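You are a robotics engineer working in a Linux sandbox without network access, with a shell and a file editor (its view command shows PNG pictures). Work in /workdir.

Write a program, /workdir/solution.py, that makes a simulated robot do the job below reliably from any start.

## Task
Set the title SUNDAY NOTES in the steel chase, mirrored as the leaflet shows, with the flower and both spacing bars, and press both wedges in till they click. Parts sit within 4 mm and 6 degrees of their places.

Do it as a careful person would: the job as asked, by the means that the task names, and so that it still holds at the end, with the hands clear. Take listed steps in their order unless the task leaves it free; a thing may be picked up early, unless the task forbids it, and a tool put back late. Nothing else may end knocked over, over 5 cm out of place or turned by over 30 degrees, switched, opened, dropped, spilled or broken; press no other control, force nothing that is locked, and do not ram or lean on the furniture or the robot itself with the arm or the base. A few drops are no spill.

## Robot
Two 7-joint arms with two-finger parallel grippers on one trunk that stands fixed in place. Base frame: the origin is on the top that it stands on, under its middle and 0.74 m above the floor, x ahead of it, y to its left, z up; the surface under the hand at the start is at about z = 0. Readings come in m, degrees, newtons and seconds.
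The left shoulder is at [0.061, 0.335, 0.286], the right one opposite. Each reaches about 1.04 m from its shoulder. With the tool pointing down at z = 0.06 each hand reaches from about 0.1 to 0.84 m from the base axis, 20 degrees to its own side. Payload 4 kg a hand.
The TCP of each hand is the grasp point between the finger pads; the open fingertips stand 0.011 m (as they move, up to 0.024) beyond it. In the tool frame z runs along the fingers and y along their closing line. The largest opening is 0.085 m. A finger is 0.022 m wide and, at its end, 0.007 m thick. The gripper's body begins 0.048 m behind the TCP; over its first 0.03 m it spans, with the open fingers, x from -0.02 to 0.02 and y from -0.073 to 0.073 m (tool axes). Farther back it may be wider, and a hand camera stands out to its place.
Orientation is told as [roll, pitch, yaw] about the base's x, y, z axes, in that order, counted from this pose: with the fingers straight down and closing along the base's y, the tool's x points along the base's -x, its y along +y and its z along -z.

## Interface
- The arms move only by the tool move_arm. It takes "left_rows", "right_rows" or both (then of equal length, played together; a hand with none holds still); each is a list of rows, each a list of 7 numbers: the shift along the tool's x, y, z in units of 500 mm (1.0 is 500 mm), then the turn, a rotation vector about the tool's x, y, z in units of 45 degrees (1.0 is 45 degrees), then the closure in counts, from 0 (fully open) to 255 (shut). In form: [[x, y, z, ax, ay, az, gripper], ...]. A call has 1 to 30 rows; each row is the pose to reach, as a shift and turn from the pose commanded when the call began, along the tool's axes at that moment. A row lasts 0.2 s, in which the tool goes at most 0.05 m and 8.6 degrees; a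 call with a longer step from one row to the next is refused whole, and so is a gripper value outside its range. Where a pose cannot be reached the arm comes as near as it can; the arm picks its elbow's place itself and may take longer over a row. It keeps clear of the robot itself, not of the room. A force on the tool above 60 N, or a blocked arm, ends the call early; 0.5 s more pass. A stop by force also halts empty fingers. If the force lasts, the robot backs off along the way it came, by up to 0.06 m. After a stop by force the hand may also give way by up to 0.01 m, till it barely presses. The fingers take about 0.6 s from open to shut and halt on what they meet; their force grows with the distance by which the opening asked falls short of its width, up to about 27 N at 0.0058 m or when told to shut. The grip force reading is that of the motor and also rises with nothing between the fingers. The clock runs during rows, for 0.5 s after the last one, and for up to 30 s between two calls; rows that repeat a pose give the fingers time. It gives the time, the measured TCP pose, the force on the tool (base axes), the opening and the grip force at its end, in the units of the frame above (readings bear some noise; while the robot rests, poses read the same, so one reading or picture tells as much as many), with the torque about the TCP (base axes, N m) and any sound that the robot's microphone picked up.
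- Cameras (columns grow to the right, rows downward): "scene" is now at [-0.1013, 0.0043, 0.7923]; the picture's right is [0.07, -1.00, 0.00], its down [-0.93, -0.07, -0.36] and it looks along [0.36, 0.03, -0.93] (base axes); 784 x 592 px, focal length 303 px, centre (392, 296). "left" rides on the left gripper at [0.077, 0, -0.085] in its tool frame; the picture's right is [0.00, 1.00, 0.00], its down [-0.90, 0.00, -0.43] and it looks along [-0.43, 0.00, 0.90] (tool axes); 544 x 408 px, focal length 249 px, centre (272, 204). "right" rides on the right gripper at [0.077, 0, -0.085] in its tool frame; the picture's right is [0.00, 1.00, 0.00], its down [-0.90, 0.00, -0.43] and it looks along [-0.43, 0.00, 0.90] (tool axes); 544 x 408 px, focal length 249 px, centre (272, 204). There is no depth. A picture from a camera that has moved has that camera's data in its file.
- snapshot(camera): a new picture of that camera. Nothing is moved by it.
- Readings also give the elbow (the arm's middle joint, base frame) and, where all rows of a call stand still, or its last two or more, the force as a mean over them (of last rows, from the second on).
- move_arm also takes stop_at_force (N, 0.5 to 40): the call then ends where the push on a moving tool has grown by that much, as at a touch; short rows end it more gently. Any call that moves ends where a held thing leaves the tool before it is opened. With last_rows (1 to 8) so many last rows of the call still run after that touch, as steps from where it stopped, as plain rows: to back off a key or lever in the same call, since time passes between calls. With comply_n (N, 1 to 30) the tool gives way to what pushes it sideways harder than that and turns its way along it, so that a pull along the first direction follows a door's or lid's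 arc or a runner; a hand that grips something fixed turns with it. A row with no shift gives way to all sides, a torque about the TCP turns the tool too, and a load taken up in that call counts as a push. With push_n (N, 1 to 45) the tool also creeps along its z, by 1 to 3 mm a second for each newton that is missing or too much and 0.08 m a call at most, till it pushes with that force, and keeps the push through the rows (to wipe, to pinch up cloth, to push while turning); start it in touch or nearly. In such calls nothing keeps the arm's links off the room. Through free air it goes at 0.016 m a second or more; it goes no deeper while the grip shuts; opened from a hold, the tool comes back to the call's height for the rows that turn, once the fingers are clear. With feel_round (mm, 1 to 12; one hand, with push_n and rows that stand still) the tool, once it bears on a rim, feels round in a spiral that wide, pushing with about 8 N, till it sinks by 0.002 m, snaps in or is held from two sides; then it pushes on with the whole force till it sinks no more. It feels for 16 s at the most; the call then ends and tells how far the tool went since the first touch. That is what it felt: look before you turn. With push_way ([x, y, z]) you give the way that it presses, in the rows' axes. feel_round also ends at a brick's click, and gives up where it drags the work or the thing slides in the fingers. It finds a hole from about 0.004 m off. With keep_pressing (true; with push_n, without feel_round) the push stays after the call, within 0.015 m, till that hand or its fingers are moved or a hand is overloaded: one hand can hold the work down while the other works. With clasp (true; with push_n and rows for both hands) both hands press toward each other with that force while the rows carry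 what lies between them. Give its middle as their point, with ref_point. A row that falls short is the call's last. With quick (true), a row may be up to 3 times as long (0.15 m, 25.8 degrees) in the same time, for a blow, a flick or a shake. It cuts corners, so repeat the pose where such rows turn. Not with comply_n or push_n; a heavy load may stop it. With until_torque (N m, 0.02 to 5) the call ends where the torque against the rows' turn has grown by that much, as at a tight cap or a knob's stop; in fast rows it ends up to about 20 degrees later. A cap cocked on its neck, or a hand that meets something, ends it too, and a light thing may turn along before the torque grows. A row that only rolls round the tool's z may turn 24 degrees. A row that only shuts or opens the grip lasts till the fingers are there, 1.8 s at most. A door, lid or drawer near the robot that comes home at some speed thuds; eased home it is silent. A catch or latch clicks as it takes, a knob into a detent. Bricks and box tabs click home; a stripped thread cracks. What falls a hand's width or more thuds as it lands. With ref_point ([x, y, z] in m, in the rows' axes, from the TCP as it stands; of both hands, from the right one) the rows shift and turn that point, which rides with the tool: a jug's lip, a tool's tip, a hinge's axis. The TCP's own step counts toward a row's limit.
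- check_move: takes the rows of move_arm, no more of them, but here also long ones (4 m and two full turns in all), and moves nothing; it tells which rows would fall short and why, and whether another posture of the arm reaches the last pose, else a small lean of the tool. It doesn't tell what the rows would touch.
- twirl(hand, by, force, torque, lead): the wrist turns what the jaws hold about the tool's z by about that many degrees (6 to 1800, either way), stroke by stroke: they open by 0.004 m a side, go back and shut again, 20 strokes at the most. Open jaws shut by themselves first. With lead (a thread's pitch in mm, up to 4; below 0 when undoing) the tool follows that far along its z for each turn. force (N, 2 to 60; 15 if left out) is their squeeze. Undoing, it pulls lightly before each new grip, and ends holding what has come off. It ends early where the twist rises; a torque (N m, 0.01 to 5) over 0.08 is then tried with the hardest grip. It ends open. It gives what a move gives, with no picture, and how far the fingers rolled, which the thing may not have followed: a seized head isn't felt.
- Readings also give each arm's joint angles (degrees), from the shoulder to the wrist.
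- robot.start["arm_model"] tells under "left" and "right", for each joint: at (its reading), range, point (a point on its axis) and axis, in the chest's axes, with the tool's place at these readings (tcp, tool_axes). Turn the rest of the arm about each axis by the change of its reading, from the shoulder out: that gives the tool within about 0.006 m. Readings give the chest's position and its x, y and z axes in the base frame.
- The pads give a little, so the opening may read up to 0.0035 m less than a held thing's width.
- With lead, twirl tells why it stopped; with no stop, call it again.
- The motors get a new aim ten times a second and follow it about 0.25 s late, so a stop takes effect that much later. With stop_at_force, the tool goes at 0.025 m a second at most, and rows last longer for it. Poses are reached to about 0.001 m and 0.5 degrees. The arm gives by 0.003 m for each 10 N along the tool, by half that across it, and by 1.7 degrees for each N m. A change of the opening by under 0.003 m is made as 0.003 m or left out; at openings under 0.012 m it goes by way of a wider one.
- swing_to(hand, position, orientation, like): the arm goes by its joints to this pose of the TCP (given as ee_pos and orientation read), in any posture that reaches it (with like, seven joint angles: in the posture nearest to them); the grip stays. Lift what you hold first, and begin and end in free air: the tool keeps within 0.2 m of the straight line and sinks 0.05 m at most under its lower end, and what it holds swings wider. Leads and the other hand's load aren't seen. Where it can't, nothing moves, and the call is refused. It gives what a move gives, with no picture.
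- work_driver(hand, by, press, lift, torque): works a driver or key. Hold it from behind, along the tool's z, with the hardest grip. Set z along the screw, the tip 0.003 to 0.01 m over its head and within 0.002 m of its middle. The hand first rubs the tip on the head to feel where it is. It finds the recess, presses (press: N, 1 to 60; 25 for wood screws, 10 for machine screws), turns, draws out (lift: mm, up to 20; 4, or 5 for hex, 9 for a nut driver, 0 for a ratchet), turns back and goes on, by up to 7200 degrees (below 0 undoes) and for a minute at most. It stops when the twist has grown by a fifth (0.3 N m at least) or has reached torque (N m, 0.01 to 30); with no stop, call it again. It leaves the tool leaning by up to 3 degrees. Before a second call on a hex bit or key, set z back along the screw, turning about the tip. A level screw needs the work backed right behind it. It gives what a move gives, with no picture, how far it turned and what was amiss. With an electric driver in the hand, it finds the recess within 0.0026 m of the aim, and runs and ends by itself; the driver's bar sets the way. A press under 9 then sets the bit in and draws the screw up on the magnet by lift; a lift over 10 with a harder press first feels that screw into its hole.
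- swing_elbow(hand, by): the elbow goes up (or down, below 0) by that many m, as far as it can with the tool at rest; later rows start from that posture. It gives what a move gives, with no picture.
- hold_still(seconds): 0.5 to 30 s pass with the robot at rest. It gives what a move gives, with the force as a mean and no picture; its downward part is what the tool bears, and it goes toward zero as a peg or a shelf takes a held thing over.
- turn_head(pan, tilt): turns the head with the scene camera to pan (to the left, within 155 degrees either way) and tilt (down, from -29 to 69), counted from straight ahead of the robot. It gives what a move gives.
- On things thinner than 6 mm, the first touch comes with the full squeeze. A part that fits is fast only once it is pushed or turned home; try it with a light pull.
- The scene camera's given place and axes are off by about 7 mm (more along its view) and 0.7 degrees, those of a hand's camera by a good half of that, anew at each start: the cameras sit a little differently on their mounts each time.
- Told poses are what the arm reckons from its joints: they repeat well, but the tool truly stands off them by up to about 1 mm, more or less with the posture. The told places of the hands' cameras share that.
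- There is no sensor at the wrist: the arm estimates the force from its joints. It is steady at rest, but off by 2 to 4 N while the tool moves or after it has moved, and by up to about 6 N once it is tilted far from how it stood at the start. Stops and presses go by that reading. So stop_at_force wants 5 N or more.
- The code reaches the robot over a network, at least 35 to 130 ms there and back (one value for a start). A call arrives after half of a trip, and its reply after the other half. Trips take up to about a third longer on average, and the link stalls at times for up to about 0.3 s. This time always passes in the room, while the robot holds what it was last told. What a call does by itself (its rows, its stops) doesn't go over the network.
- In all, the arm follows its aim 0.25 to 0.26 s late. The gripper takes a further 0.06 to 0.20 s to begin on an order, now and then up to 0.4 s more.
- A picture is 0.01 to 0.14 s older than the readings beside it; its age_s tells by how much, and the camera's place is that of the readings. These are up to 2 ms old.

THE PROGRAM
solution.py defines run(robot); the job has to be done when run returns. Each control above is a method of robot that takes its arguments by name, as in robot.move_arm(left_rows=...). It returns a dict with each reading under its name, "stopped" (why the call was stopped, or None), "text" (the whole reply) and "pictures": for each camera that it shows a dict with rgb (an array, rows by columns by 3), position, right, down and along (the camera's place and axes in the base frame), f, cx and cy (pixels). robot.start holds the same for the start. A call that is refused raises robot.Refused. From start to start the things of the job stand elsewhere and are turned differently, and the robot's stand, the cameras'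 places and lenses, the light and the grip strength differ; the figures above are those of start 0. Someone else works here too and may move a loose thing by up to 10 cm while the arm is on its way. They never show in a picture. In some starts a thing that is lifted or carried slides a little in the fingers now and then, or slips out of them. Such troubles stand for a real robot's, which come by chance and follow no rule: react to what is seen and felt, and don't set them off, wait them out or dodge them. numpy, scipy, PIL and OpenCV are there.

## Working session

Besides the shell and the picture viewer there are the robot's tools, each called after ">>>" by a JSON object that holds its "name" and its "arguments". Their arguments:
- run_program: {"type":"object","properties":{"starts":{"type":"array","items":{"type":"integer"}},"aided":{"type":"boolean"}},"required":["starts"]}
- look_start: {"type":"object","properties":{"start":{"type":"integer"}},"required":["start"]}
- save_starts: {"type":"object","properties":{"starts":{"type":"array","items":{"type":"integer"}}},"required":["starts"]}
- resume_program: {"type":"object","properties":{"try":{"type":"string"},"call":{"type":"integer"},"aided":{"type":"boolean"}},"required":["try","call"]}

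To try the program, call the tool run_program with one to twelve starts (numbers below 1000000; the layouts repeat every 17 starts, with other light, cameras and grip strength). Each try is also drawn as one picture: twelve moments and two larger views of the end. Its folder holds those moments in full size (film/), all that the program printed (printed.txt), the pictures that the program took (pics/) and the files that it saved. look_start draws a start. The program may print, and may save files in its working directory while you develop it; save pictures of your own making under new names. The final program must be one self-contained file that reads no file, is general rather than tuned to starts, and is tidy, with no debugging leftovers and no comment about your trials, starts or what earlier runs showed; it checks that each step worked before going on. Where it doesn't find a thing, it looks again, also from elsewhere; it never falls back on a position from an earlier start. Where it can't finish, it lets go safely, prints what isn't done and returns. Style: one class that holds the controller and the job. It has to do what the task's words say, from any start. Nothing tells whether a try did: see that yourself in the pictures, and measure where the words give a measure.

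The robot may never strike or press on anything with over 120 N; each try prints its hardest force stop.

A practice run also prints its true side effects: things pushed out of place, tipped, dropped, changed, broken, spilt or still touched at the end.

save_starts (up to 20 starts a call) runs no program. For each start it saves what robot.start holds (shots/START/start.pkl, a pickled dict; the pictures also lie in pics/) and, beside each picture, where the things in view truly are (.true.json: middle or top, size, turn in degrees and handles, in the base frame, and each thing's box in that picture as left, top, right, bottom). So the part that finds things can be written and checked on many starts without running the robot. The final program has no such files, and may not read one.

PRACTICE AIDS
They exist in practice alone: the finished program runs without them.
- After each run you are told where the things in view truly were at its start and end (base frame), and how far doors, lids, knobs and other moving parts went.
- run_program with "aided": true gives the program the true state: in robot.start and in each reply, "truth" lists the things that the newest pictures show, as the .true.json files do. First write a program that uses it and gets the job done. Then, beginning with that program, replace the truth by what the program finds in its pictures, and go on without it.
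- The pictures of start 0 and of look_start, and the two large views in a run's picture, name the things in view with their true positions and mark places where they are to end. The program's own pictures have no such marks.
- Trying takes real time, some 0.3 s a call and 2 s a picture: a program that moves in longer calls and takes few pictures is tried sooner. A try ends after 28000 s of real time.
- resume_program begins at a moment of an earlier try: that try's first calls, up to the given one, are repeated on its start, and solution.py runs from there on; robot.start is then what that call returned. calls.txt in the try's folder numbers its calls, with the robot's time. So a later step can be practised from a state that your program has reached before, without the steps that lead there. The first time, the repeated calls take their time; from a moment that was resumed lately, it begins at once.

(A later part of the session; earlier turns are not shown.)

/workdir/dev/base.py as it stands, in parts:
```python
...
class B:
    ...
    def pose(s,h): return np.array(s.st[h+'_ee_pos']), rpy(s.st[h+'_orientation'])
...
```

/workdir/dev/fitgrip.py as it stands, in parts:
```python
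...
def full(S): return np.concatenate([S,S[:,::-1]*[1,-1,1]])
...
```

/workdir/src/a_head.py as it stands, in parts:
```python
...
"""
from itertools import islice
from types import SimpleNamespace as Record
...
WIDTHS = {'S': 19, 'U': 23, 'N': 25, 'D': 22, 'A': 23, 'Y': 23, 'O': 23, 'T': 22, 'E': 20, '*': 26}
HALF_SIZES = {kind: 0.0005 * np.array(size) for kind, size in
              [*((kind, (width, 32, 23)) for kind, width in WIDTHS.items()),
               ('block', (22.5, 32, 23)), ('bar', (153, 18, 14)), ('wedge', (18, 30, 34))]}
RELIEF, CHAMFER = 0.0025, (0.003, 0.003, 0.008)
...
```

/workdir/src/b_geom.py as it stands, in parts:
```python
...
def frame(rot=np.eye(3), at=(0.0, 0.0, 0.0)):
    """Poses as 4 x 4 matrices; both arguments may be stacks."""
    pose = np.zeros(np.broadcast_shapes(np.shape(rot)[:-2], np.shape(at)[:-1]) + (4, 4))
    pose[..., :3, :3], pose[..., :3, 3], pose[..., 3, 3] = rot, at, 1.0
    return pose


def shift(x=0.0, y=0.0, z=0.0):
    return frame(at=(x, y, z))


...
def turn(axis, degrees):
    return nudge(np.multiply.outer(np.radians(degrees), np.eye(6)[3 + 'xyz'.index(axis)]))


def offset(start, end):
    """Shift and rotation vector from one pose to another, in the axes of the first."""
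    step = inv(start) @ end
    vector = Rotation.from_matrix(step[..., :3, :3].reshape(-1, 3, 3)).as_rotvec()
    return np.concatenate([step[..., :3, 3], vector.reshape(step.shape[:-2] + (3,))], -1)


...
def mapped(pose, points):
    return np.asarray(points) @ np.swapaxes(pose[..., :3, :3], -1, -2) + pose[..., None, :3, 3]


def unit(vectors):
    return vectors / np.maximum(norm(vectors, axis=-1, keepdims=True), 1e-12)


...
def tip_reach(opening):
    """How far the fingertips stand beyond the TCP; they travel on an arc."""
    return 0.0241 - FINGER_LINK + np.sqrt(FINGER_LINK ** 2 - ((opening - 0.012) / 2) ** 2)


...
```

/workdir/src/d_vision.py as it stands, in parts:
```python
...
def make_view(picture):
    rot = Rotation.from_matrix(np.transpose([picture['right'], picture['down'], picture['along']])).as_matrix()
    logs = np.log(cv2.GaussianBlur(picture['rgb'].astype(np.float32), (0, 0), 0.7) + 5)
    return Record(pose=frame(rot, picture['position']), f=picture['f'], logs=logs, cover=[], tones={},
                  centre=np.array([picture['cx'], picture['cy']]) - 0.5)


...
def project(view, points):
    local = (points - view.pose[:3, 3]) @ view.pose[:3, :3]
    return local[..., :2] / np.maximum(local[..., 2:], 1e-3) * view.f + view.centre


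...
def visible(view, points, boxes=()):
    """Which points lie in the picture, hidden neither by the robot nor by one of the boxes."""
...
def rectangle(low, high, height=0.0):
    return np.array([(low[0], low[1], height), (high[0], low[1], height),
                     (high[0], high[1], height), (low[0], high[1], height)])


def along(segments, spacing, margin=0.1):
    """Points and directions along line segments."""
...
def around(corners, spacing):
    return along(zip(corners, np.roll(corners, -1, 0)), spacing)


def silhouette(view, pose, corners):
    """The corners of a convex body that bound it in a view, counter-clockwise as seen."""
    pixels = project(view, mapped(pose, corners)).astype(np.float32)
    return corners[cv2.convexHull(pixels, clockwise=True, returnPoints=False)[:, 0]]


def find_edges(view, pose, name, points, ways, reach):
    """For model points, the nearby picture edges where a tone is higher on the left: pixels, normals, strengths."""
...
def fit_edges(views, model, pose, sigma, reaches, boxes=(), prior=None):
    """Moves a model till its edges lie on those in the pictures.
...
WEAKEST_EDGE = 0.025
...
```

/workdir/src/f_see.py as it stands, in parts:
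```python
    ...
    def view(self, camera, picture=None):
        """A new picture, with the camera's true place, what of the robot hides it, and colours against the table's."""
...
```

```bash
cd /workdir && cat src/e_class.py src/f_see.py dev/build.py dev/lib.py
```

```text
class Typesetter:
    """The controller of both arms, and the job."""

    def __init__(self, robot):
        self.robot, self.state = robot, robot.start
        self.arms = {hand: arm_model(robot.start, hand) for hand in HANDS}
        self.aim = {hand: self.tool(hand) for hand in HANDS}
        self.opening = {hand: self.state[hand + '_grip_width'] for hand in HANDS}
        self.load = dict.fromkeys(HANDS)
        self.busy, self.resting = set(HANDS), {hand: self.joints(hand) for hand in HANDS}
        self.mounts, self.colours, self.camera_offsets = {}, {}, {hand: [] for hand in HANDS}
        self.chase, self.leaflet, self.parts = None, None, []

    # ------------------------------------------------------------ controls

    def call(self, name, **arguments):
        self.state = {**self.state, **getattr(self.robot, name)(**arguments)}
        return self.state['stopped']

    def tool(self, hand):
        rot = Rotation.from_euler('xyz', self.state[hand + '_orientation'], degrees=True).as_matrix()
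        return frame(rot, self.state[hand + '_ee_pos']) @ FINGERS_DOWN

    def joints(self, hand):
        return np.array(self.state[hand + '_joint angles'])

    def rows(self, hand, poses):
        steps = offset(self.aim[hand], np.array(poses))
        for before, spin in zip(steps[:, 3:], steps[1:, 3:]):
            spin[:] = min(spin, spin - 2 * np.pi * unit(spin), key=lambda vector: norm(vector - before))
        steps /= [0.5] * 3 + [np.pi / 4] * 3
        closure = int(round(255 * np.clip(1 - self.opening[hand] / FULL_OPENING, 0, 1)))
        return {hand + '_rows': [[*map(float, step), closure] for step in steps]}

    def move(self, hand, corners, step=0.04, **options):
        """Moves the tool straight from pose to pose. Returns why it did not get there, or None."""
        poses = [self.aim[hand]]
        for corner in corners:
            distance, angle = apart(poses[-1], corner)
            poses.extend(between(poses[-1], corner, int(np.ceil(max(distance / step, angle / 7.5, 1e-3)))))
        for first in range(1, len(poses), 20):
            batch = poses[first:first + 20]
            stopped = self.call('move_arm', **self.rows(hand, batch), **options)
            distance, angle = apart(batch[-1], self.tool(hand))
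            if stopped or distance > 0.005 or angle > 3:
                self.aim[hand] = self.tool(hand)
                return stopped or 'the arm fell short'
            self.aim[hand] = between(batch[-1], self.tool(hand), 5)[0]
        return None

    def go(self, hand, corners, **options):
        stopped = self.move(hand, corners, **options)
        if stopped:
            raise RuntimeError(stopped)

    def set_opening(self, hand, opening):
        if abs(opening - self.opening[hand]) > 0.001:
            self.opening[hand] = opening
            self.call('move_arm', **self.rows(hand, [self.aim[hand]] * 2))

    def swing(self, hand, stops):
        """Goes by the joints through some postures, in short pieces so that the way is known."""
        for stop in stops:
            start = self.joints(hand)
            pieces = int(np.abs(stop - start)[:6].max() // 50) + 1
            for joints in np.linspace(start, stop, pieces + 1)[1:]:
                pose = forward(self.arms[hand], joints)[0]
                angles = Rotation.from_matrix((pose @ FINGERS_DOWN)[:3, :3]).as_euler('xyz', degrees=True)
                stopped = self.call('swing_to', hand=hand, position=pose[:3, 3].tolist(),
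                                    orientation=angles.tolist(), like=joints.tolist())
                self.aim[hand] = self.tool(hand)
                if stopped or np.abs(self.joints(hand) - joints).max() > 20:
                    raise RuntimeError(stopped or 'the arm took another posture')

    # ------------------------------------------------------------ free space

    def arm_boxes(self, hand, margin=0.0):
        """An arm as it stands while it is not at work."""
        tool, points, _ = forward(self.arms[hand], self.resting[hand])
        return [rod(points[1], points[3], 0.055 + margin), rod(points[3], points[5], 0.05 + margin),
                rod(points[5], mapped(tool, [(0, 0, -0.16)])[0], 0.045 + margin),
                (tool @ shift(0.02, 0, -0.075), (0.075, 0.075, 0.095), margin)]

    def trunk_boxes(self):
        columns = [rod(arm.points[1] * (1, 1, 0), arm.points[1], 0.05) for arm in self.arms.values()]
        return [*columns, (shift(z=0.02), (0.02, 0.02, 0.005), 0.028), (shift(z=0.09), (0.07, 0.02, 0.01), 0.012),
                rod((0, 0, 0.05), (-0.15, 0, 0.75), 0.02), (shift(-0.13, 0, 0.8), (0.03, 0.03, 0.03), 0.05)]

    def room_boxes(self):
        """The walls behind and left of the table, and the leaflet with its stand."""
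        boxes = [(self.chase @ shift(y=TABLE[1][1] + 0.5), (3, 0.5, 3), 0.02),
                 (self.chase @ shift(x=TABLE[0][0] - 0.55), (0.5, 3, 3), 0.02)]
        if self.leaflet is not None:
            sheet = self.leaflet @ turn('x', 90 - LEAFLET_LEAN) @ shift(0, LEAFLET_LENGTH / 2, -0.002)
            boxes += [(sheet, (LEAFLET_WIDTH / 2, LEAFLET_LENGTH / 2, 0.002), 0.008),
                      (self.leaflet @ shift(0, 0.15, 0.11), (LEAFLET_WIDTH / 2, 0.04, 0.11), 0.008)]
        return boxes

    def tall_boxes(self, hand):
        return [*self.trunk_boxes(), *self.room_boxes(), *self.arm_boxes(other(hand), 0.02)]

    def part_boxes(self, skip=None):
        return [(part.pose, HALF_SIZES[part.kind], 0) for part in self.parts if part is not skip]

    def rim_boxes(self):
        middle, half = np.add(OUTSIDE, POCKET) / 2, np.subtract(OUTSIDE, POCKET) / 2
        boxes = [(shift(side * middle[0], 0, RIM / 2), (half[0], OUTSIDE[1], RIM / 2)) for side in (-1, 1)]
        boxes += [(shift(0, side * middle[1], RIM / 2), (OUTSIDE[0], half[1], RIM / 2)) for side in (-1, 1)]
        boxes += [(shift(side * (OUTSIDE[0] + 0.01), 0, 0.004), (0.01, 0.01, 0.004)) for side in (-1, 1)]
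        return [(self.chase @ pose, half, 0) for pose, half in boxes]

    def outline(self, hand):
        """Spheres that cover the hand as it is, with what it holds."""
        load = self.load[hand]
        if load is None:
            return hand_spheres(max(self.opening[hand], 0.012))
        centres, radii = hand_spheres(load.width)
        points = mapped(load.pose, grid(np.linspace(-1, 1, 7), (-1, 1), (-1, 1)) * HALF_SIZES[load.kind])
        return np.concatenate([centres, points]), np.concatenate([radii, np.zeros(len(points))])

    def hand_gap(self, hand, tools, spheres, skip=None):
        centres, radii = mapped(tools, spheres[0]), spheres[1]
        boxes = [*self.tall_boxes(hand), *self.rim_boxes(), *self.part_boxes(skip)]
        return np.minimum(gap(centres, radii, boxes), (centres[..., 2] - radii).min(-1) - BOARD)

    def way_gap(self, hand, tools):
        """The least room along a way for the hand as it is; a load also has to stay over the table."""
        room = self.hand_gap(hand, tools, self.outline(hand)).min()
        if self.load[hand]:
            places = (inv(self.chase) @ tools)[..., :2, 3]
            room = min(room, (places - TABLE[0]).min(), (TABLE[1] - places).min())
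        return room

    def arm_gap(self, hand, joints):
        return gap(*arm_spheres(self.arms[hand], joints), self.tall_boxes(hand))

    def free_postures(self, hand, pose):
        joints = postures(self.arms[hand], pose)
        return joints[self.arm_gap(hand, joints) > 0.005] if len(joints) else joints

    # ------------------------------------------------------------ ways through the air

    def raised(self, hand, pose, height=CARRY_HEIGHT):
        """The pose, lifted if need be till hand and load are above a height."""
        centres, radii = self.outline(hand)
        return shift(z=max(0, height - (mapped(pose, centres)[:, 2] - radii).min())) @ pose

    def sweeps(self, hand, goal):
        """Tool paths to a goal, as corners: turning either way, straight or curved, low or high."""
        start, end = self.raised(hand, self.aim[hand]), self.raised(hand, goal)
        quaternion = Rotation.from_matrix(end[:3, :3] @ start[:3, :3].T).as_quat(canonical=True)
        short = np.degrees(2 * np.arctan2(quaternion[2], quaternion[3]))
        places = np.linspace(start[:3, 3], end[:3, 3], 5)
        spoke = (places[2] - self.arms[hand].points[1]) * (1, 1, 0)
        bulges = [np.zeros(3), 0.45 * unit(spoke + (0.05, 0, 0)) - spoke, (self.chase[:3, 3] - places[2]) * (1, 1, 0)]
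        paths = []
        for yaw in (short, short - np.copysign(360, short)):
            turns = turn('z', np.linspace(0, yaw, 5)) @ np.array([start, *between(start, turn('z', -yaw) @ end, 4)])
            for rise in (0, 0.04, 0.15):
                for bulge in bulges:
                    curve = places + np.outer((0, 0.75, 1, 0.75, 0), bulge) + (0, 0, rise)
                    paths.append([self.aim[hand], *frame(turns[:, :3, :3], curve), goal])
        return np.array(paths)

    def possible(self, hand, corners):
        """Whether the robot itself finds that it can go through some poses, the first being where it is."""
        poses = between(corners[:-1], corners[1:], 3).reshape(-1, 4, 4)
        return hand + ' hand would fall short' not in self.robot.check_move(**self.rows(hand, poses))

    def sweep_to(self, hand, goal, onward):
        paths = self.sweeps(hand, goal)
        paths = np.concatenate([paths, np.tile(np.reshape(onward, (-1, 4, 4)), (len(paths), 1, 1, 1))], 1)
        tools = between(paths[:, :-1], paths[:, 1:], 5).reshape(len(paths), -1, 4, 4)
        courses, fine = track(self.arms[hand], self.joints(hand), tools)
        clear = (index for index in np.flatnonzero(fine) if self.arm_gap(hand, courses[index, 5:]).min() > 0
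                 and self.way_gap(hand, tools[index, 5:25]) > 0.002 and self.way_gap(hand, tools[index, 25:30]) > 0)
        for index in islice(clear, 3):
            if self.possible(hand, paths[index]):
                self.go(hand, paths[index, 1:7])
                return True
        return False

    def joint_way(self, hand, start, ends):
        """Postures that lead clear of everything from one posture to one of some others, or None."""
        arm, chance = self.arms[hand], np.random.default_rng(0)

        def clear(first, second):
            joints = np.linspace(first, second, int(np.abs(first - second).max() // 3) + 3)[1:]
            return self.arm_gap(hand, joints).min() > 0 and self.way_gap(hand, forward(arm, joints)[0]) > 0.004

        for end in ends:
            if clear(start, end):
                return [end]
        trees = [[start]], [[end] for end in ends]
        for attempt in range(200 if len(ends) else 0):
            shares = chance.dirichlet((1, 1, 1), 7).T
            via = (shares * (start, ends[attempt % len(ends)], PARKED)).sum(0) + chance.normal(0, 5 + attempt / 8, 7)
            via = np.clip(via, *arm.limits.T)
            if not clear(via, via):
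                continue
            links = [next((way for way in sorted(tree, key=lambda way: effort(way[-1], via))[:3]
                           if clear(way[-1], via)), None) for tree in trees]
            if all(links):
                return [*links[0][1:], via, *links[1][::-1]]
            for tree, link in zip(trees, links):
                if link:
                    tree.append([*link, via])
        return None

    def swing_to_any(self, hand, ends):
        """Lifts the hand and goes by the joints to one of some postures. Tells if it could."""
        for height in (0.14, CARRY_HEIGHT + 0.02, CARRY_HEIGHT):
            lift = between(self.aim[hand], self.raised(hand, self.aim[hand], height), 4)
            course, fine = track(self.arms[hand], self.joints(hand), lift[None])
            if fine[0] and self.way_gap(hand, lift[1:]) > 0.004:
                break
        stops = self.joint_way(hand, course[0, -1], ends)
        if stops:
            if apart(self.aim[hand], lift[-1])[0] > 0.002:
                self.move(hand, lift[-1:])
            self.swing(hand, stops)
        return bool(stops)

    def swing_over(self, hand, goal, onward):
        arm = self.arms[hand]
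        for height in (0.12, CARRY_HEIGHT):
            top = self.raised(hand, goal, height)
            seeds = self.free_postures(hand, top)
            if not len(seeds) or self.way_gap(hand, between(goal, top, 4)) < 0:
                continue
            corners = np.array([top, top, goal, *onward])
            tools = between(corners[:-1], corners[1:], 4).reshape(-1, 4, 4)
            courses, fine = track(arm, seeds, np.tile(tools, (len(seeds), 1, 1, 1)))
            ends = courses[fine & (self.arm_gap(hand, courses).min(1) > 0), 3]
            order = np.argsort(effort(self.joints(hand), ends) + strain(arm, ends))
            if self.swing_to_any(hand, ends[order[:6]]):
                if not self.possible(hand, corners[1:]):
                    return False
                self.go(hand, [goal])
                return True
        return False

    def travel(self, hand, goal, onward=()):
        """Brings the tool to a pose, in a posture from which it can go on through some more. Tells if it could."""
        self.park(other(hand))
        self.busy.add(hand)
        return self.sweep_to(hand, goal, onward) or self.swing_over(hand, goal, onward)

    def park(self, hand):
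        """Folds an arm up high over its own shoulder."""
        if hand in self.busy:
            roll = np.clip(self.joints(hand)[6], -120, 120)
            ends = [PARKED + (inward, 0, 0, 0, 0, 0, roll) for inward in (-15, 0, 15, 30)]
            if not self.swing_to_any(hand, ends):
                raise RuntimeError(f'the {hand} arm has no clear way up')
            self.busy.discard(hand)
            self.resting[hand] = self.joints(hand)

    # ------------------------------------------------------------ looking

    def gripper_boxes(self, hand, tool):
        opening = self.load[hand].width if self.load[hand] else self.state[hand + '_grip_width']
        tip, pad = tip_reach(max(opening, 0.012)), opening / 2
        boxes = [((0, 0, -0.065), (0.02, 0.075, 0.018))]
        for side in (-1, 1):
            boxes += [((0, side * (pad + 0.007), tip - 0.019), (0.012, 0.0075, 0.02)),
                      ((0, side * (pad / 2 + 0.034), (tip - 0.085) / 2), (0.02, 0.036 - pad / 3, (tip + 0.013) / 2))]
        return [(tool @ shift(*middle), half, 0) for middle, half in boxes]

    def view(self, camera, picture=None):
        """A new picture, with the camera's true place, what of the robot hides it, and colours against the table's."""
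        if picture is None:
            self.call('snapshot', camera=camera)
            picture = self.state['pictures'][camera]
        view = make_view(picture)
        if camera == 'scene':
            view.cover = [*self.trunk_boxes()[:-1], *self.arm_boxes('left'), *self.arm_boxes('right')]
        else:
            view.tool = view.pose @ inv(CAMERA_MOUNT)
            self.camera_offsets[camera].append(self.tool(camera)[:3, 3] - view.tool[:3, 3])
            view.tool[:3, 3] += np.mean(self.camera_offsets[camera], 0)
            if camera not in self.mounts:
                self.mounts[camera] = camera_mount(view)[0]
            view.pose = view.tool @ self.mounts[camera]
            view.cover = [*self.trunk_boxes(), *self.gripper_boxes(camera, view.tool)]
        if camera not in self.colours:
            if self.chase is None:
                self.colours[camera] = table_colour(view, grid(np.arange(0, 0.55, 0.015), np.arange(-0.3, 0.3, 0.015), [0]))
            else:
                self.colours[camera] = table_colour(view, self.table_points(0.015), self.room_boxes())
        view.logs = view.logs - self.colours[camera]
        return view

    def table_points(self, spacing):
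        return mapped(self.chase, grid(*[np.arange(low + spacing, high, spacing) for low, high in zip(*TABLE)], [0]))
import sys, glob
# build.py [dev tail files...]: final build without arguments
s=''.join(open(f).read() for f in sorted(glob.glob('/workdir/src/[a-y]_*.py')))
if len(sys.argv)>1:
    for f in sys.argv[1:]: s+='\n\n'+open(f).read()
else: s+=open('/workdir/src/z_run.py').read()
compile(s,'solution.py','exec')
open('/workdir/solution.py','w').write(s); print(len(s.splitlines()),'lines')
import pickle, json, glob, sys, time
for f in sorted(glob.glob('/workdir/src/[a-d]_*.py')): exec(compile(open(f).read(),f,'exec'))
np.set_printoptions(suppress=True,linewidth=170,precision=4)
def shot(s): return pickle.load(open(f'/workdir/shots/{s}/start.pkl','rb'))
def draw(im,view,pts,col=(0,255,0),sc=1):
    for p in project(view,pts): cv2.circle(im,tuple(np.round((p+0.5)*sc-0.5).astype(int).tolist()),1 if sc>1 else 0,col,-1)
```

```bash
cd /workdir && cat dev/collect.py dev/mock.py dev/mont.py; cat dev/glyphs2.py | head -80; ls runs; python - <<'E'
import json,glob
for f in sorted(glob.glob('/workdir/shots/0/pics/*.true.json'))[:1]:
    print(f); print(open(f).read()[:1500])
E
```

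```text
import pickle, time
np.set_printoptions(suppress=True,linewidth=170,precision=4)
NAMES={'letter %s block'%k.lower():k for k in WIDTHS}; NAMES.update({'flower block':'*','spacing bar':'bar','locking wedge':'wedge'})
class Dev(Typesetter):
    def swing(self,hand,stops):
        t=self.state['time_s']; super().swing(hand,stops)
        
    def possible(self,hand,corners):
        r=self.robot.check_move(**self.rows(hand, between(corners[:-1], corners[1:], 3).reshape(-1, 4, 4)))
        if hand+' hand would fall short' in r or not hasattr(self,'once'): print('CHECK',r['text'][:300]); self.once=1
        return hand+' hand would fall short' not in r
def run(robot):
    d=Dev(robot); st=robot.start
    v=d.view('scene',st['pictures']['scene']); d.chase=find_chase(v); d.leaflet=find_leaflet(v,d.chase)[0]
    for h in HANDS: d.view(h,st['pictures'][h])
    for h in HANDS: d.park(h)
    v=d.view('scene'); d.leaflet=find_leaflet(v,d.chase)[0]
    tr=d.state['truth']; tr=tr['things'] if isinstance(tr,dict) else tr
    log=[]
    for t in tr:
        if t['name'] in NAMES:
            d.parts.append(Record(kind=NAMES[t['name']],pose=shift(*t['centre'])@turn('z',t['yaw'])@turn('y',90 if t['tilt']>60 else 0),truth=t))
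    for part in sorted(d.parts,key=lambda p:p.pose[1,3]):
        hand='left' if part.pose[1,3]>0 else 'right'
        if norm((part.pose[:3,3]-d.arms[hand].points[1])[:2])<0.3: hand=other(hand)
        c=part.pose[:3,3]
        n=0
        for yaw,tilt,tgt in [(y,0,(0.06,0,0.016)) for y in ((0,90,180,270) if part.kind not in ('bar','wedge') else ())]+[(0,0,(0,0,0.045)),(90,0,(0,0,0.045)),(45,0,(0.07,0,0.08)),(90,30,(0.0,0,0.04)),(180,30,(0,0,0.04))]:
            R=shift(*c)@turn('z',part.truth['yaw']+yaw)@FINGERS_DOWN@turn('y',-tilt)
            ok=False
            for up in (0.012,0.03):
                goal=shift(z=up)@R@shift(*-np.array(tgt))
                if d.hand_gap(hand,goal,d.outline(hand))>0.004 and len(d.free_postures(hand,goal)): ok=True; break
            if not ok: continue
            try:
                t0=time.process_time()
                if d.travel(hand,goal):
                    d.call('snapshot',camera=hand); pic=d.state['pictures'][hand]; v=d.view(hand,pic); n+=1
                    log.append(dict(hand=hand,pic=pic,pose=v.pose,tool=v.tool,aim=d.aim[hand],read=d.tool(hand),truth=part.truth,kind=part.kind,colour=d.colours[hand],tilt=tilt))
                else: print('no way',part.kind,yaw,tilt)
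            except (RuntimeError,robot.Refused) as e: print('ERR',part.kind,yaw,tilt,str(e)[:200])
        print(part.kind,n,round(d.state['time_s']),end='; ')
    for h in HANDS: print(h,np.mean(d.camera_offsets[h],0)*1e3,np.std(d.camera_offsets[h],0)*1e3)
    pickle.dump(log,open('log.pkl','wb'))
# kinematic stand-in for the robot: python dev/mock.py start...  (runs solution.py)
import sys, pickle, json, runpy, time, numpy as np
G=runpy.run_path('/workdir/solution.py'); globals().update({k:v for k,v in G.items() if not k.startswith('__')})
class Mock:
    class Refused(Exception): pass
    def __init__(s,n):
        s.n=n; s.start=pickle.load(open(f'/workdir/shots/{n}/start.pkl','rb'))
        s.start['truth']=json.load(open(f'/workdir/shots/{n}/pics/000_scene.true.json'))['things']
        s.arm={h:arm_model(s.start,h) for h in HANDS}
        for a in s.arm.values(): a.limits=a.limits-np.outer(LIMIT_MARGIN,(1,-1))
        s.q={h:np.array(s.start[h+'_joint angles']) for h in HANDS}; s.w={h:0.0853 for h in HANDS}; s.t=0; s.calls=0
    def reply(s,**kw):
        s.calls+=1; r=dict(stopped=None,text='',time_s=s.t,truth=s.start['truth'],pictures={})
        for h in HANDS:
            T=forward(s.arm[h],s.q[h])[0]
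            r[h+'_ee_pos']=T[:3,3].tolist(); r[h+'_orientation']=Rotation.from_matrix((T@FINGERS_DOWN)[:3,:3]).as_euler('xyz',degrees=True).tolist()
            r[h+'_joint angles']=s.q[h].tolist(); r[h+'_grip_width']=s.w[h]; r[h+'_force']=[0,0,0]
        return {**r,**kw}
    def sim(s,h,rows):
        T=forward(s.arm[h],s.q[h])[0]; P=np.array([T,*(T@nudge(np.array(rows)[:,:6]*([.5]*3+[np.pi/4]*3)))])
        c,f=track(s.arm[h],s.q[h],between(P[:-1],P[1:],4).reshape(1,-1,4,4)); return c[0,-1],f[0]
    def move_arm(s,**kw):
        for h in HANDS:
            if h+'_rows' in kw:
                rows=kw[h+'_rows']; assert len(rows)<=30
                s.q[h],f=s.sim(h,rows); s.t+=0.2*len(rows)+0.6; s.w[h]=0.0853*(1-rows[-1][6]/255)
                if not f: print('MOCK: path fails',h,np.round(s.q[h]))
        return s.reply()
    def check_move(s,**kw):
        return {'text':'mock',**{h+' hand would fall short':1 for h in HANDS if h+'_rows' in kw and not s.sim(h,kw[h+'_rows'])[1]}}
    def swing_to(s,hand,position,orientation,like):
        s.t+=np.abs(s.q[hand]-like).max()/20+0.8; s.q[hand]=np.array(like); return s.reply()
    def turn_head(s,**kw): return s.reply()
    def hold_still(s,**kw): return s.reply()
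    def snapshot(s,camera):
        p=dict(s.start['pictures'][camera])
        if camera!='scene':
            C=forward(s.arm[camera],s.q[camera])[0]@CAMERA_MOUNT; p.update(position=C[:3,3],right=C[:3,0],down=C[:3,1],along=C[:3,2])
        return s.reply(pictures={camera:p})
if __name__=='__main__':
    import os; os.makedirs('/tmp/mock',exist_ok=True); os.chdir('/tmp/mock')
    for n in sys.argv[1:]:
        m=Mock(int(n)); t=time.time(); G['run'](m); print('start',n,'sim %.0f s, %d calls, cpu %.0f s'%(m.t,m.calls,time.time()-t))
import sys, numpy as np, cv2
# mont.py out cols scale rot files...
out=sys.argv[1]; cols=int(sys.argv[2]); sc=float(sys.argv[3]); rot=int(sys.argv[4])
ims=[]
for f in sys.argv[5:]:
    im=cv2.imread(f)
    if rot: im=im[::-1,::-1].copy()
    im=cv2.resize(im,None,fx=sc,fy=sc,interpolation=cv2.INTER_CUBIC if sc>1 else cv2.INTER_AREA)
    cv2.putText(im,f.split('/')[-1],(3,14),0,0.45,(0,255,255),1)
    ims.append(im)
H=max(i.shape[0] for i in ims); W=max(i.shape[1] for i in ims)
ims=[cv2.copyMakeBorder(i,0,H-i.shape[0],0,W-i.shape[1],0) for i in ims]
while len(ims)%cols: ims.append(np.zeros_like(ims[0]))
cv2.imwrite(out,np.vstack([np.hstack(ims[i:i+cols]) for i in range(0,len(ims),cols)]))
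import pickle, numpy as np, cv2, textwrap
G=pickle.load(open('dev/glyphimg.pkl','rb'))
from scipy.ndimage import shift as sh, maximum_filter, gaussian_filter
lines=[]; ims=[]
W={'S': 19, 'U': 23, 'N': 25, 'D': 22, 'A': 23, 'Y': 23, 'O': 23, 'T': 22, 'E': 20, '*': 26}
for k,im in G.items():
    im=gaussian_filter(im,(1,1,0))
    g=im[...,1] if k=='*' else im[...,0]
    dark=np.percentile(g[100:300,110:230],15); loc=gaussian_filter(maximum_filter(g,17),3)
    f=(g-dark)/np.maximum(loc-dark,0.25)
    def comp(f):
        m=(f<0.5).astype(np.uint8); w=W[k]*5-5; m[:,:170-w]=0; m[:,170+w:]=0; m[:55]=0; m[348:]=0
        n,l,st,_=cv2.connectedComponentsWithStats(m); i=1+st[1:,4].argmax(); return (l==i).astype(np.uint8),st[i]
    m,st=comp(f); cx,cy=st[0]+(st[2]-1)/2,st[1]+(st[3]-1)/2
    f=sh(f,(199.5-cy,169.5-cx),order=1,mode='nearest')
    if k in 'SO*': f=(f+f[::-1,::-1])/2
    if k in 'UAYTO*': f=(f+f[:,::-1])/2
    if k in 'DE': f=(f+f[::-1])/2
    m,st=comp(f)
    cs,h=cv2.findContours(cv2.resize(m,None,fx=3,fy=3,interpolation=cv2.INTER_NEAREST),cv2.RETR_CCOMP,cv2.CHAIN_APPROX_NONE)
    loops=[]; vis=np.clip(G[k][...,::-1]*0+f[...,None]*200,0,255).astype(np.uint8).copy()
    for c,hh in zip(cs,h[0]):
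        if cv2.contourArea(c)<2000: continue
        c=c[:,0].astype(float); a=cv2.approxPolyDP(c.astype(np.float32),9.0 if k in 'NAYTE' else 7.5,True)[:,0]
        idx=[int(np.argmin(np.linalg.norm(c-p,axis=1))) for p in a]; Ls=[]
        for i,j in zip(idx,idx[1:]+idx[:1]):
            seg=np.roll(c,-i,0)[:(j-i)%len(c)+1]; n=len(seg); seg=seg[n//6:n-n//6]
            v=cv2.fitLine(seg.astype(np.float32),cv2.DIST_L2,0,0.01,0.01)[:,0]; Ls.append((v[2:],v[:2]))
        pts=[]
        for (p,u),(q,v),o in zip(Ls[-1:]+Ls[:-1],Ls,a):
            A=np.array([[u[1],-u[0]],[v[1],-v[0]]]); b=np.array([A[0]@p,A[1]@q])
            pts.append(np.linalg.solve(A.T@A+0.01*np.eye(2),A.T@b+0.01*o))
        p=(np.array(pts)-1)/3; cv2.polylines(vis,[np.round(p).astype(np.int32)],True,(0,0,255))
        P=np.c_[p[:,0]-169.5,199.5-p[:,1]]
        area=0.5*np.sum(P[:,0]*np.roll(P[:,1],-1)-P[:,1]*np.roll(P[:,0],-1))
        if (area>0)!=(hh[3]<0): P=P[::-1]
        loops.append(' '.join('%d,%d'%tuple(np.round(q)) for q in P))
    print(k,st[2:4],[len(l.split()) for l in loops]); ims.append(vis)
    t=textwrap.wrap(' / '.join(loops),108)
    lines.append("    '%s': "%k+"\n         ".join("'%s%s'"%(x,' ' if i<len(t)-1 else '') for i,x in enumerate(t))+',')
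open('src/a_headglyphs.py','w').write("\n# Outlines of the raised signs as seen from above, in tenths of a millimetre; holes follow after a slash.\nOUTLINES = {\n"+'\n'.join(lines)+"\n}\n")
cv2.imwrite('dev/m1.png',np.vstack([np.hstack(ims[:5]),np.hstack(ims[5:])]))
002_start1
003_start16
004_start10
007_start10
008_start9
009_start9
010_start12
010_start9
011_start12
011_start9
012_start0
012_start11
/workdir/shots/0/pics/000_left.true.json
{"time_s": 0.0, "things": [{"name": "letter s block", "centre": [0.333, -0.353, 0.009], "size": [0.019, 0.032, 0.023], "yaw": 76.0, "tilt": 90, "foot_top_z": [0.0, 0.019]}, {"name": "letter u block", "centre": [0.505, 0.194, 0.012], "size": [0.023, 0.032, 0.023], "yaw": -69.0, "tilt": 0, "foot_top_z": [0.0, 0.023], "box": [308, 169, 331, 197]}, {"name": "letter n block", "centre": [0.365, -0.081, 0.012], "size": [0.025, 0.032, 0.023], "yaw": -123.0, "tilt": 0, "foot_top_z": [0.0, 0.023], "box": [89, 60, 125, 97]}, {"name": "letter d block", "centre": [0.448, 0.206, 0.012], "size": [0.022, 0.032, 0.023], "yaw": 96.0, "tilt": 0, "foot_top_z": [0.0, 0.023], "box": [322, 131, 341, 159]}, {"name": "letter a block", "centre": [0.17, 0.143, 0.012], "size": [0.023, 0.032, 0.023], "yaw": -103.0, "tilt": 0, "foot_top_z": [0.0, 0.023]}, {"name": "letter y block", "centre": [0.49, -0.057, 0.012], "size": [0.023, 0.032, 0.023], "yaw": -158.0, "tilt": 0, "foot_top_z": [0.0, 0.023], "box": [132, 162, 165, 188]}, {"name": "spacing bar", "centre": [0.291, 0.188, 0.007], "size": [0.153, 0.018, 0.014], "yaw": -163.0, "tilt": 0, "foot_top_z": [0.0, 0.014], "box": [318, 0, 349, 80]}, {"name": "letter n block", "centre": [0.512, 0.429, 0.012], "size": [0.025, 0.032, 0.023], "yaw": 119.0, "tilt": 0, "foot_top_z": [0.0, 0.023], "box": [460, 173, 490, 202]},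 {"name": "letter o block", "centre": [0.115, -0.162, 0.012], "size": [0.023, 0.032, 0.023], "yaw": 104.0, "tilt": 0, "foot_top_z": [0.0, 0.023]}
```

View /workdir/start0/pics/000_scene.png

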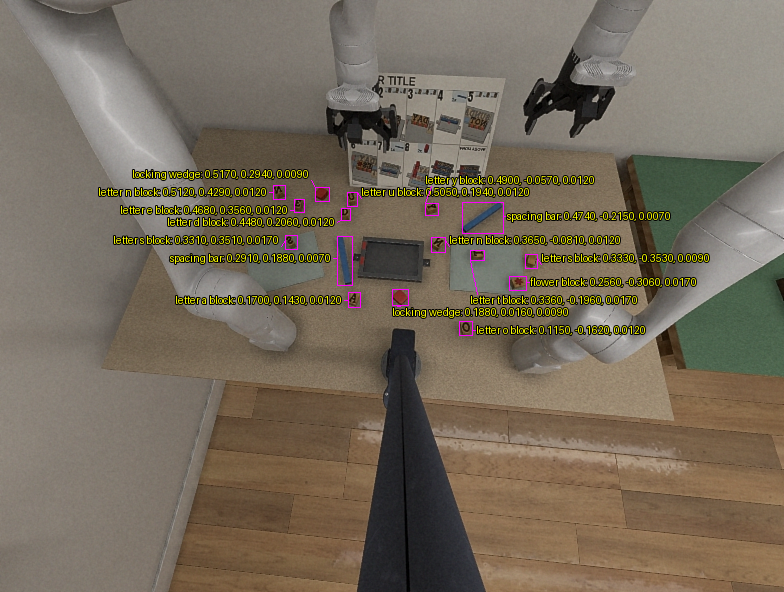

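```bash
cd /workdir && cat > src/d_vparts.py <<'E'


# ---------------------------------------------------------------- finding parts

def colour_of(kind):
    return {'bar': 'blue', 'wedge': 'red'}.get(kind, 'wood')


@cache
def body(kind):
    """Corners of a part; those of a block without its raised sign."""
    half = HALF_SIZES[kind]
    top, bottom = (rectangle(-half, half, side * half[2]) for side in (1, -1))
    if kind == 'wedge':
        return np.concatenate([top, bottom + (0, 0, CHAMFER[2]), bottom - np.sign(bottom) * (*CHAMFER[:2], 0)])
    return np.concatenate([top - (0, 0, RELIEF * (kind != 'bar')), bottom])


@cache
def sign_of(kind):
    """Points and directions along the outline of a block's sign, and a picture of the block's face."""
    loops = [np.array([point.split(',') for point in loop.split()], int) for loop in OUTLINES[kind].split('/')]
    face = np.full((10 * WIDTHS[kind], 320), 255, np.uint8)
    cv2.fillPoly(face, [loop[:, ::-1] + (160, 5 * WIDTHS[kind]) for loop in loops], 0)
    face = cv2.GaussianBlur(cv2.resize(np.float32(face), None, fx=0.1, fy=0.1, interpolation=cv2.INTER_AREA), (3, 3), 0)
    corners = [np.c_[1e-4 * loop, np.full(len(loop), HALF_SIZES[kind][2])] for loop in loops]
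    sides = [side for loop in corners for side in zip(loop, np.roll(loop, -1, 0)) if norm(side[1] - side[0]) > 0.0012]
    return *along(sides, 0.0015), face


def part_edges(kind):
    def model(view, pose):
        edges = [(colour_of(kind), *around(silhouette(view, pose, body(kind)), 0.004 if kind == 'bar' else 0.002))]
        eye = (inv(pose) @ view.pose)[:3, 3]
        if kind in OUTLINES and unit(eye)[2] > 0.4:
            points, ways, _ = sign_of(kind)
            facing = (np.cross(ways, (0, 0, 1)) * (eye - points)).sum(1) > 0
            edges.append(('red' if kind == '*' else 'dark', points - np.outer(facing, (0, 0, RELIEF)), ways))
        return edges
    return model


def fit_part(views, kind, pose, reaches=(3, 2, 2), loose=(0.006, 0.004, 0.15), boxes=()):
    """A part's pose from its edges, and the share of them that fit. loose: how far it may shift, rise and tilt."""
    level = frame(at=pose[:3, 3])
    inner, model = inv(level) @ pose, part_edges(kind)

    def levelled(view, outer):
        return [(name, mapped(inner, points), ways @ inner[:3, :3].T)
                for name, points, ways in model(view, outer @ inner)]

    outer, share = fit_edges(views, levelled, level, np.array([*np.repeat(loose, (2, 1, 2)), 0.3]), reaches, boxes)
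    return outer @ inner, share
E
sed -i 's/^from itertools import islice/from functools import cache\nfrom itertools import islice/' src/a_head.py
cat > dev/logs.py <<'E'
exec(open('/workdir/dev/lib.py').read())
def gripper_boxes(tool,opening=0.0853):
    tip, pad = tip_reach(max(opening, 0.012)), opening / 2
    boxes = [((0, 0, -0.065), (0.02, 0.075, 0.018))]
    for side in (-1, 1):
        boxes += [((0, side * (pad + 0.007), tip - 0.019), (0.012, 0.0075, 0.02)),
                  ((0, side * (pad / 2 + 0.034), (tip - 0.085) / 2), (0.02, 0.036 - pad / 3, (tip + 0.013) / 2))]
    return [(tool @ shift(*middle), half, 0) for middle, half in boxes]
def logviews(run):
    out=[]
    for e in pickle.load(open(f'/workdir/runs/{run}/log.pkl','rb')):
        v=make_view(e['pic']); v.pose=e['pose']; v.tool=e['tool']; v.logs=v.logs-e['colour']; v.cover=gripper_boxes(v.tool); v.e=e; out.append(v)
    return out
RUNS=['011_start9','011_start12','012_start11','012_start0']
def groups(run):
    g={}
    for v in logviews(run): g.setdefault((v.e['kind'],tuple(v.e['truth']['centre'])),[]).append(v)
    return g
def show(view,kind,pose,sc=5,half=45):
    c=project(view,pose[None,:3,3])[0].round().astype(int); im=cv2.copyMakeBorder(view.e['pic']['rgb'][...,::-1],200,200,200,200,0)
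    im=cv2.resize(im[c[1]+200-half:c[1]+200+half,c[0]+200-half:c[0]+200+half],None,fx=sc,fy=sc,interpolation=cv2.INTER_CUBIC)
    for n,p,w in part_edges(kind)(view,pose):
        for q in project(view,mapped(pose,p)): cv2.circle(im,tuple(np.round((q-c+half+0.5)*sc-0.5).astype(int).tolist()),1,(0,255,0),-1)
    return im
E
cat > dev/t7.py <<'E'
exec(open('/workdir/dev/logs.py').read())
ims=[]
for run in RUNS[:2]:
  for (kind,c),vs in groups(run).items():
    t=vs[0].e['truth']
    if kind in('wedge',) or t['tilt']>3: continue
    T=shift(*c)@turn('z',t['yaw'])
    P,s=fit_part(vs,kind,T,(6,4,3,2,2))
    o=offset(T,P); line='%s %s n=%d share %.2f d %s rot %s |'%(kind,vs[0].e['hand'][0],len(vs),s,((P-T)[:3,3]*1e3).round(1),np.degrees(o[3:]).round(1))
    for v in vs:
        Q,s1=fit_part([v],kind,P,loose=(0.01,0.01,0.01)); line+=' %.1f(%.2f)'%((Q-P)[2,3]*1e3,s1)
    print(line)
    if run==RUNS[0] and kind in 'SN*' : ims+= [show(v,kind,P,4,40) for v in (vs[0],vs[-4],vs[-1])]
cv2.imwrite('/workdir/dev/m1.png',np.vstack([np.hstack(ims[i:i+6]) for i in range(0,len(ims)-5,6)]))
E
python dev/t7.py
```

```text
S r n=1 share 0.99 d [-0.1 -0.4  0.1] rot [-0.8 -4.3 -0. ] | 0.0(0.99)Traceback (most recent call last):
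  File "/workdir/dev/t7.py", line 13, in <module>
    if run==RUNS[0] and kind in 'SN*' : ims+= [show(v,kind,P,4,40) for v in (vs[0],vs[-4],vs[-1])]
                                                                                   ~~^^^^
IndexError: list index out of range
```

```bash
cd /workdir && sed -i "s/if run==RUNS\[0\] and kind in 'SN\*' :/if run==RUNS[0] and len(vs)>5 and kind in 'SN*D' :/" dev/t7.py && python dev/t7.py
```

```text
S r n=1 share 0.99 d [-0.1 -0.4  0.1] rot [-0.8 -4.3 -0. ] | 0.0(0.99)
* r n=6 share 0.64 d [ 0.1 -0.3  0.6] rot [ 0.5 -2.  -0. ] | -0.6(0.76) -0.1(0.72) -1.2(0.51) -1.0(0.68) 3.0(0.76) 5.0(0.73)
Y r n=5 share 0.70 d [-0.4  0.1 -0. ] rot [-0.7 -1.9 -0.3] | 1.6(0.88) -0.7(0.70) 0.9(0.85) 1.5(0.86) 3.9(0.83)
N r n=2 share 0.84 d [-0.9  0.4 -0.3] rot [0.1 0.8 0. ] | 0.2(0.96) 2.0(0.90)
S r n=4 share 0.88 d [-0.2  0.7 -0.6] rot [0.5 0.3 0.1] | 0.6(0.91) 0.5(0.92) 2.6(1.00) 2.9(1.00)
T r n=6 share 0.75 d [-0.3  0.3 -0.1] rot [0.6 3.  0.7] | -0.0(0.88) 0.5(0.81) 0.5(0.92) -0.4(0.74) 1.6(0.88) 2.4(0.88)
O r n=4 share 0.81 d [-0.1  0.5 -0.8] rot [ 0.2  2.4 -0. ] | 0.7(0.88) 0.1(0.84) 0.3(0.88) 2.6(0.93)
U r n=6 share 0.81 d [ 0.1  0.3 -0.6] rot [-0.2  1.1  0.1] | 0.7(0.90) 1.3(0.89) 0.6(0.94) 1.3(0.88) 3.9(1.00) 4.7(0.94)
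E r n=6 share 0.82 d [-0.6  0.  -0.4] rot [-0.1 -1.4 -0.5] | 0.4(0.82) 0.1(0.84) 1.1(0.94) -0.0(0.81) 0.8(0.87) 0.2(0.87)
A l n=2 share 0.80 d [-0.5 -0.8 -0.7] rot [ 4.6 -0.5 -0.6] | 0.9(0.92) 0.8(0.88)
N l n=6 share 0.69 d [ 1.  -0.9 -1.7] rot [ 5.9 -0.6 -0. ] | 2.2(0.87) 1.6(0.94) 2.3(0.83) 1.7(0.78) 3.3(0.93) 2.2(0.95)
O r n=3 share 0.89 d [-0.5 -0.7 -0.5] rot [ 0.8 -1.5 -0.1] | 0.5(0.91) 0.5(0.92) 1.5(0.90)
S r n=6 share 0.81 d [ 0.  -0.2 -1.9] rot [-0.5 -2.6  0.1] | 0.1(0.68) 0.8(0.88) 1.2(0.87) 1.2(0.94) 0.4(0.82) 2.1(0.91)
* r n=4 share 0.72 d [ 0.8 -0.6 -1.9] rot [ 0.8  4.  -0.2] | 0.9(0.86) 0.6(0.77) 1.6(0.78) 2.8(0.78)
T r n=5 share 0.73 d [ 0.3 -0.8 -0.1] rot [-0.2 -1.6  0.3] | 0.1(0.95) 1.0(0.87) 1.2(0.88) 3.0(0.90) 2.9(0.88)
E l n=5 share 0.64 d [ 0.7  0.6 -0.5] rot [ 0.3 -0.1 -0.3] | 0.7(0.85) 0.2(0.81) 0.2(0.86) 1.5(0.88) 4.3(0.81)
U l n=6 share 0.69 d [ 0.3  0.3 -0.6] rot [-1.4  1.8  0.8] | 0.7(0.80) 0.7(0.70) -0.0(0.86) 0.3(0.89) 1.0(0.83) 2.6(0.93)
S l n=6 share 0.68 d [ 0.5  0.7 -0.7] rot [-1.4 -1.8  0.8] | -0.5(0.68) -0.6(0.77) -0.1(0.89) -0.1(0.87) -0.4(0.84) 2.3(0.91)
N l n=2 share 0.94 d [ 0.4  0.3 -0.3] rot [-1.8 -2.3  0.2] | -0.4(0.93) 0.4(0.97)
A l n=5 share 0.71 d [-0.1  0.7 -0.1] rot [ 1.9 -2.1  0.4] | 0.6(0.89) -0.4(0.82) 0.4(0.84) -0.2(0.86) -0.0(0.76)
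```

View /workdir/dev/m1.png

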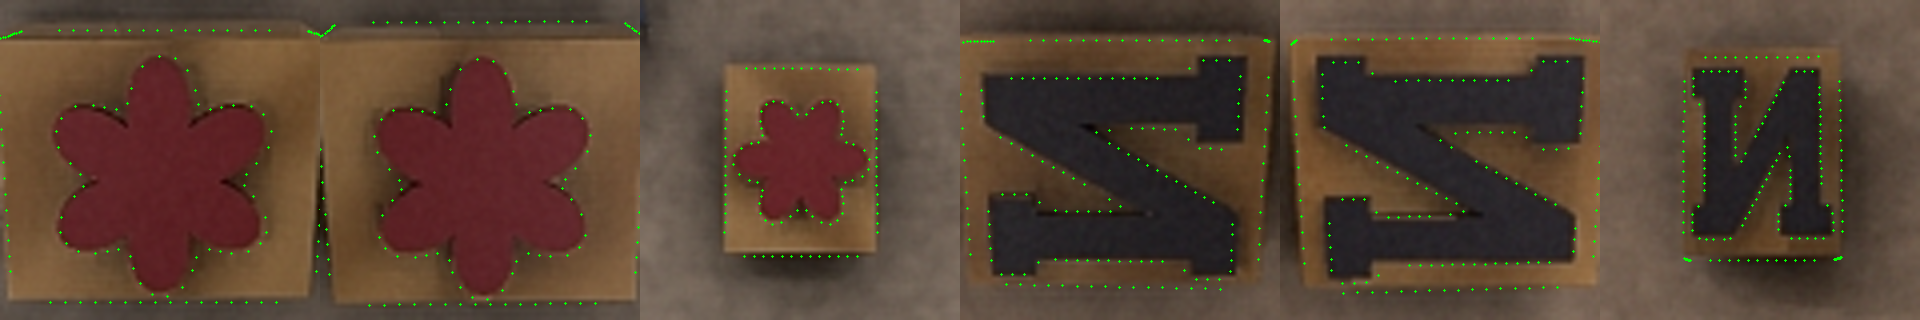

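```bash
cd /workdir && cat > dev/t8.py <<'E'
exec(open('/workdir/dev/logs.py').read())
data=[]
for run in RUNS:
  for (kind,c),vs in groups(run).items():
    t=vs[0].e['truth']
    if kind in('wedge','bar') or t['tilt']>3: continue
    z=round(t['foot_top_z'][0],3)+0.0115
    for v in vs: data.append((v,kind,shift(c[0],c[1],z)@turn('z',t['yaw'])))
print(len(data))
for RELIEF in (0.0015,0.002,0.0025,0.003,0.0035):
    body.cache_clear(); R={}; dz=[]
    for v,kind,T in data:
        P,s=fit_part([v],kind,T,(6,4,3,2,2),loose=(0.006,1e-5,1e-4))
        if s<0.5: continue
        eye=(inv(P)@v.pose)[:3,3]; obl='obl' if unit(eye)[2]<0.92 else 'top'
        R.setdefault(obl+' share',[]).append(s)
        for n,p,w in part_edges(kind)(v,P):
            seen=visible(v,mapped(P,p)); p,w=p[seen],w[seen]
            px,nr,st=find_edges(v,P,n,p,w,2); m=((px-project(v,mapped(P,p)))*nr).sum(1)
            for key,sel in ((' low',p[:,2]<(0 if n=='wood' else 0.0114)),(' high',p[:,2]>=(0 if n=='wood' else 0.0114))):
                R.setdefault(obl+' '+n+key,[]).extend(m[sel&(st>WEAKEST_EDGE)])
    print(RELIEF,' | '.join('%s %.2f/%.2f'%(k,np.median(x),np.mean(np.abs(x))) for k,x in sorted(R.items()) if 'red' not in k))
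E
python dev/t8.py; python - <<'E'
import pickle,numpy as np,cv2
G=pickle.load(open('/workdir/dev/glyphimg.pkl','rb'))
ims=[]
for k in 'SO':
    a=G[k][...,0]; a=a/np.percentile(a,90); ims+=[a,a[::-1,::-1],0.5+a-a[::-1,::-1]]
cv2.imwrite('/workdir/dev/m2.png',np.clip(np.hstack(ims)*200,0,255).astype(np.uint8)[::2,::2])
E
```

```text
209
0.0015 obl dark high -0.03/0.36 | obl dark low -0.27/0.50 | obl share 0.81/0.81 | obl wood high 0.19/0.58 | obl wood low 0.74/0.83 | top dark high 0.07/0.27 | top dark low 0.19/0.42 | top share 0.84/0.84 | top wood high -0.35/0.67 | top wood low 0.24/0.89
0.002 obl dark high 0.06/0.35 | obl dark low -0.07/0.31 | obl share 0.86/0.84 | obl wood high 0.07/0.56 | obl wood low 0.60/0.72 | top dark high 0.09/0.28 | top dark low 0.24/0.43 | top share 0.83/0.82 | top wood high -0.47/0.73 | top wood low 0.19/0.87
0.0025 obl dark high 0.21/0.45 | obl dark low 0.06/0.28 | obl share 0.87/0.86 | obl wood high -0.04/0.55 | obl wood low 0.37/0.53 | top dark high 0.11/0.29 | top dark low 0.30/0.47 | top share 0.80/0.80 | top wood high -0.58/0.81 | top wood low 0.14/0.86
0.003 obl dark high 0.33/0.58 | obl dark low 0.25/0.39 | obl share 0.85/0.84 | obl wood high -0.17/0.60 | obl wood low 0.10/0.44 | top dark high 0.13/0.31 | top dark low 0.35/0.51 | top share 0.78/0.77 | top wood high -0.73/0.91 | top wood low 0.09/0.84
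0.0035 obl dark high 0.40/0.67 | obl dark low 0.39/0.61 | obl share 0.76/0.77 | obl wood high -0.28/0.68 | obl wood low 0.04/0.44 | top dark high 0.14/0.33 | top dark low 0.41/0.56 | top share 0.75/0.75 | top wood high -0.90/1.02 | top wood low 0.06/0.80
```

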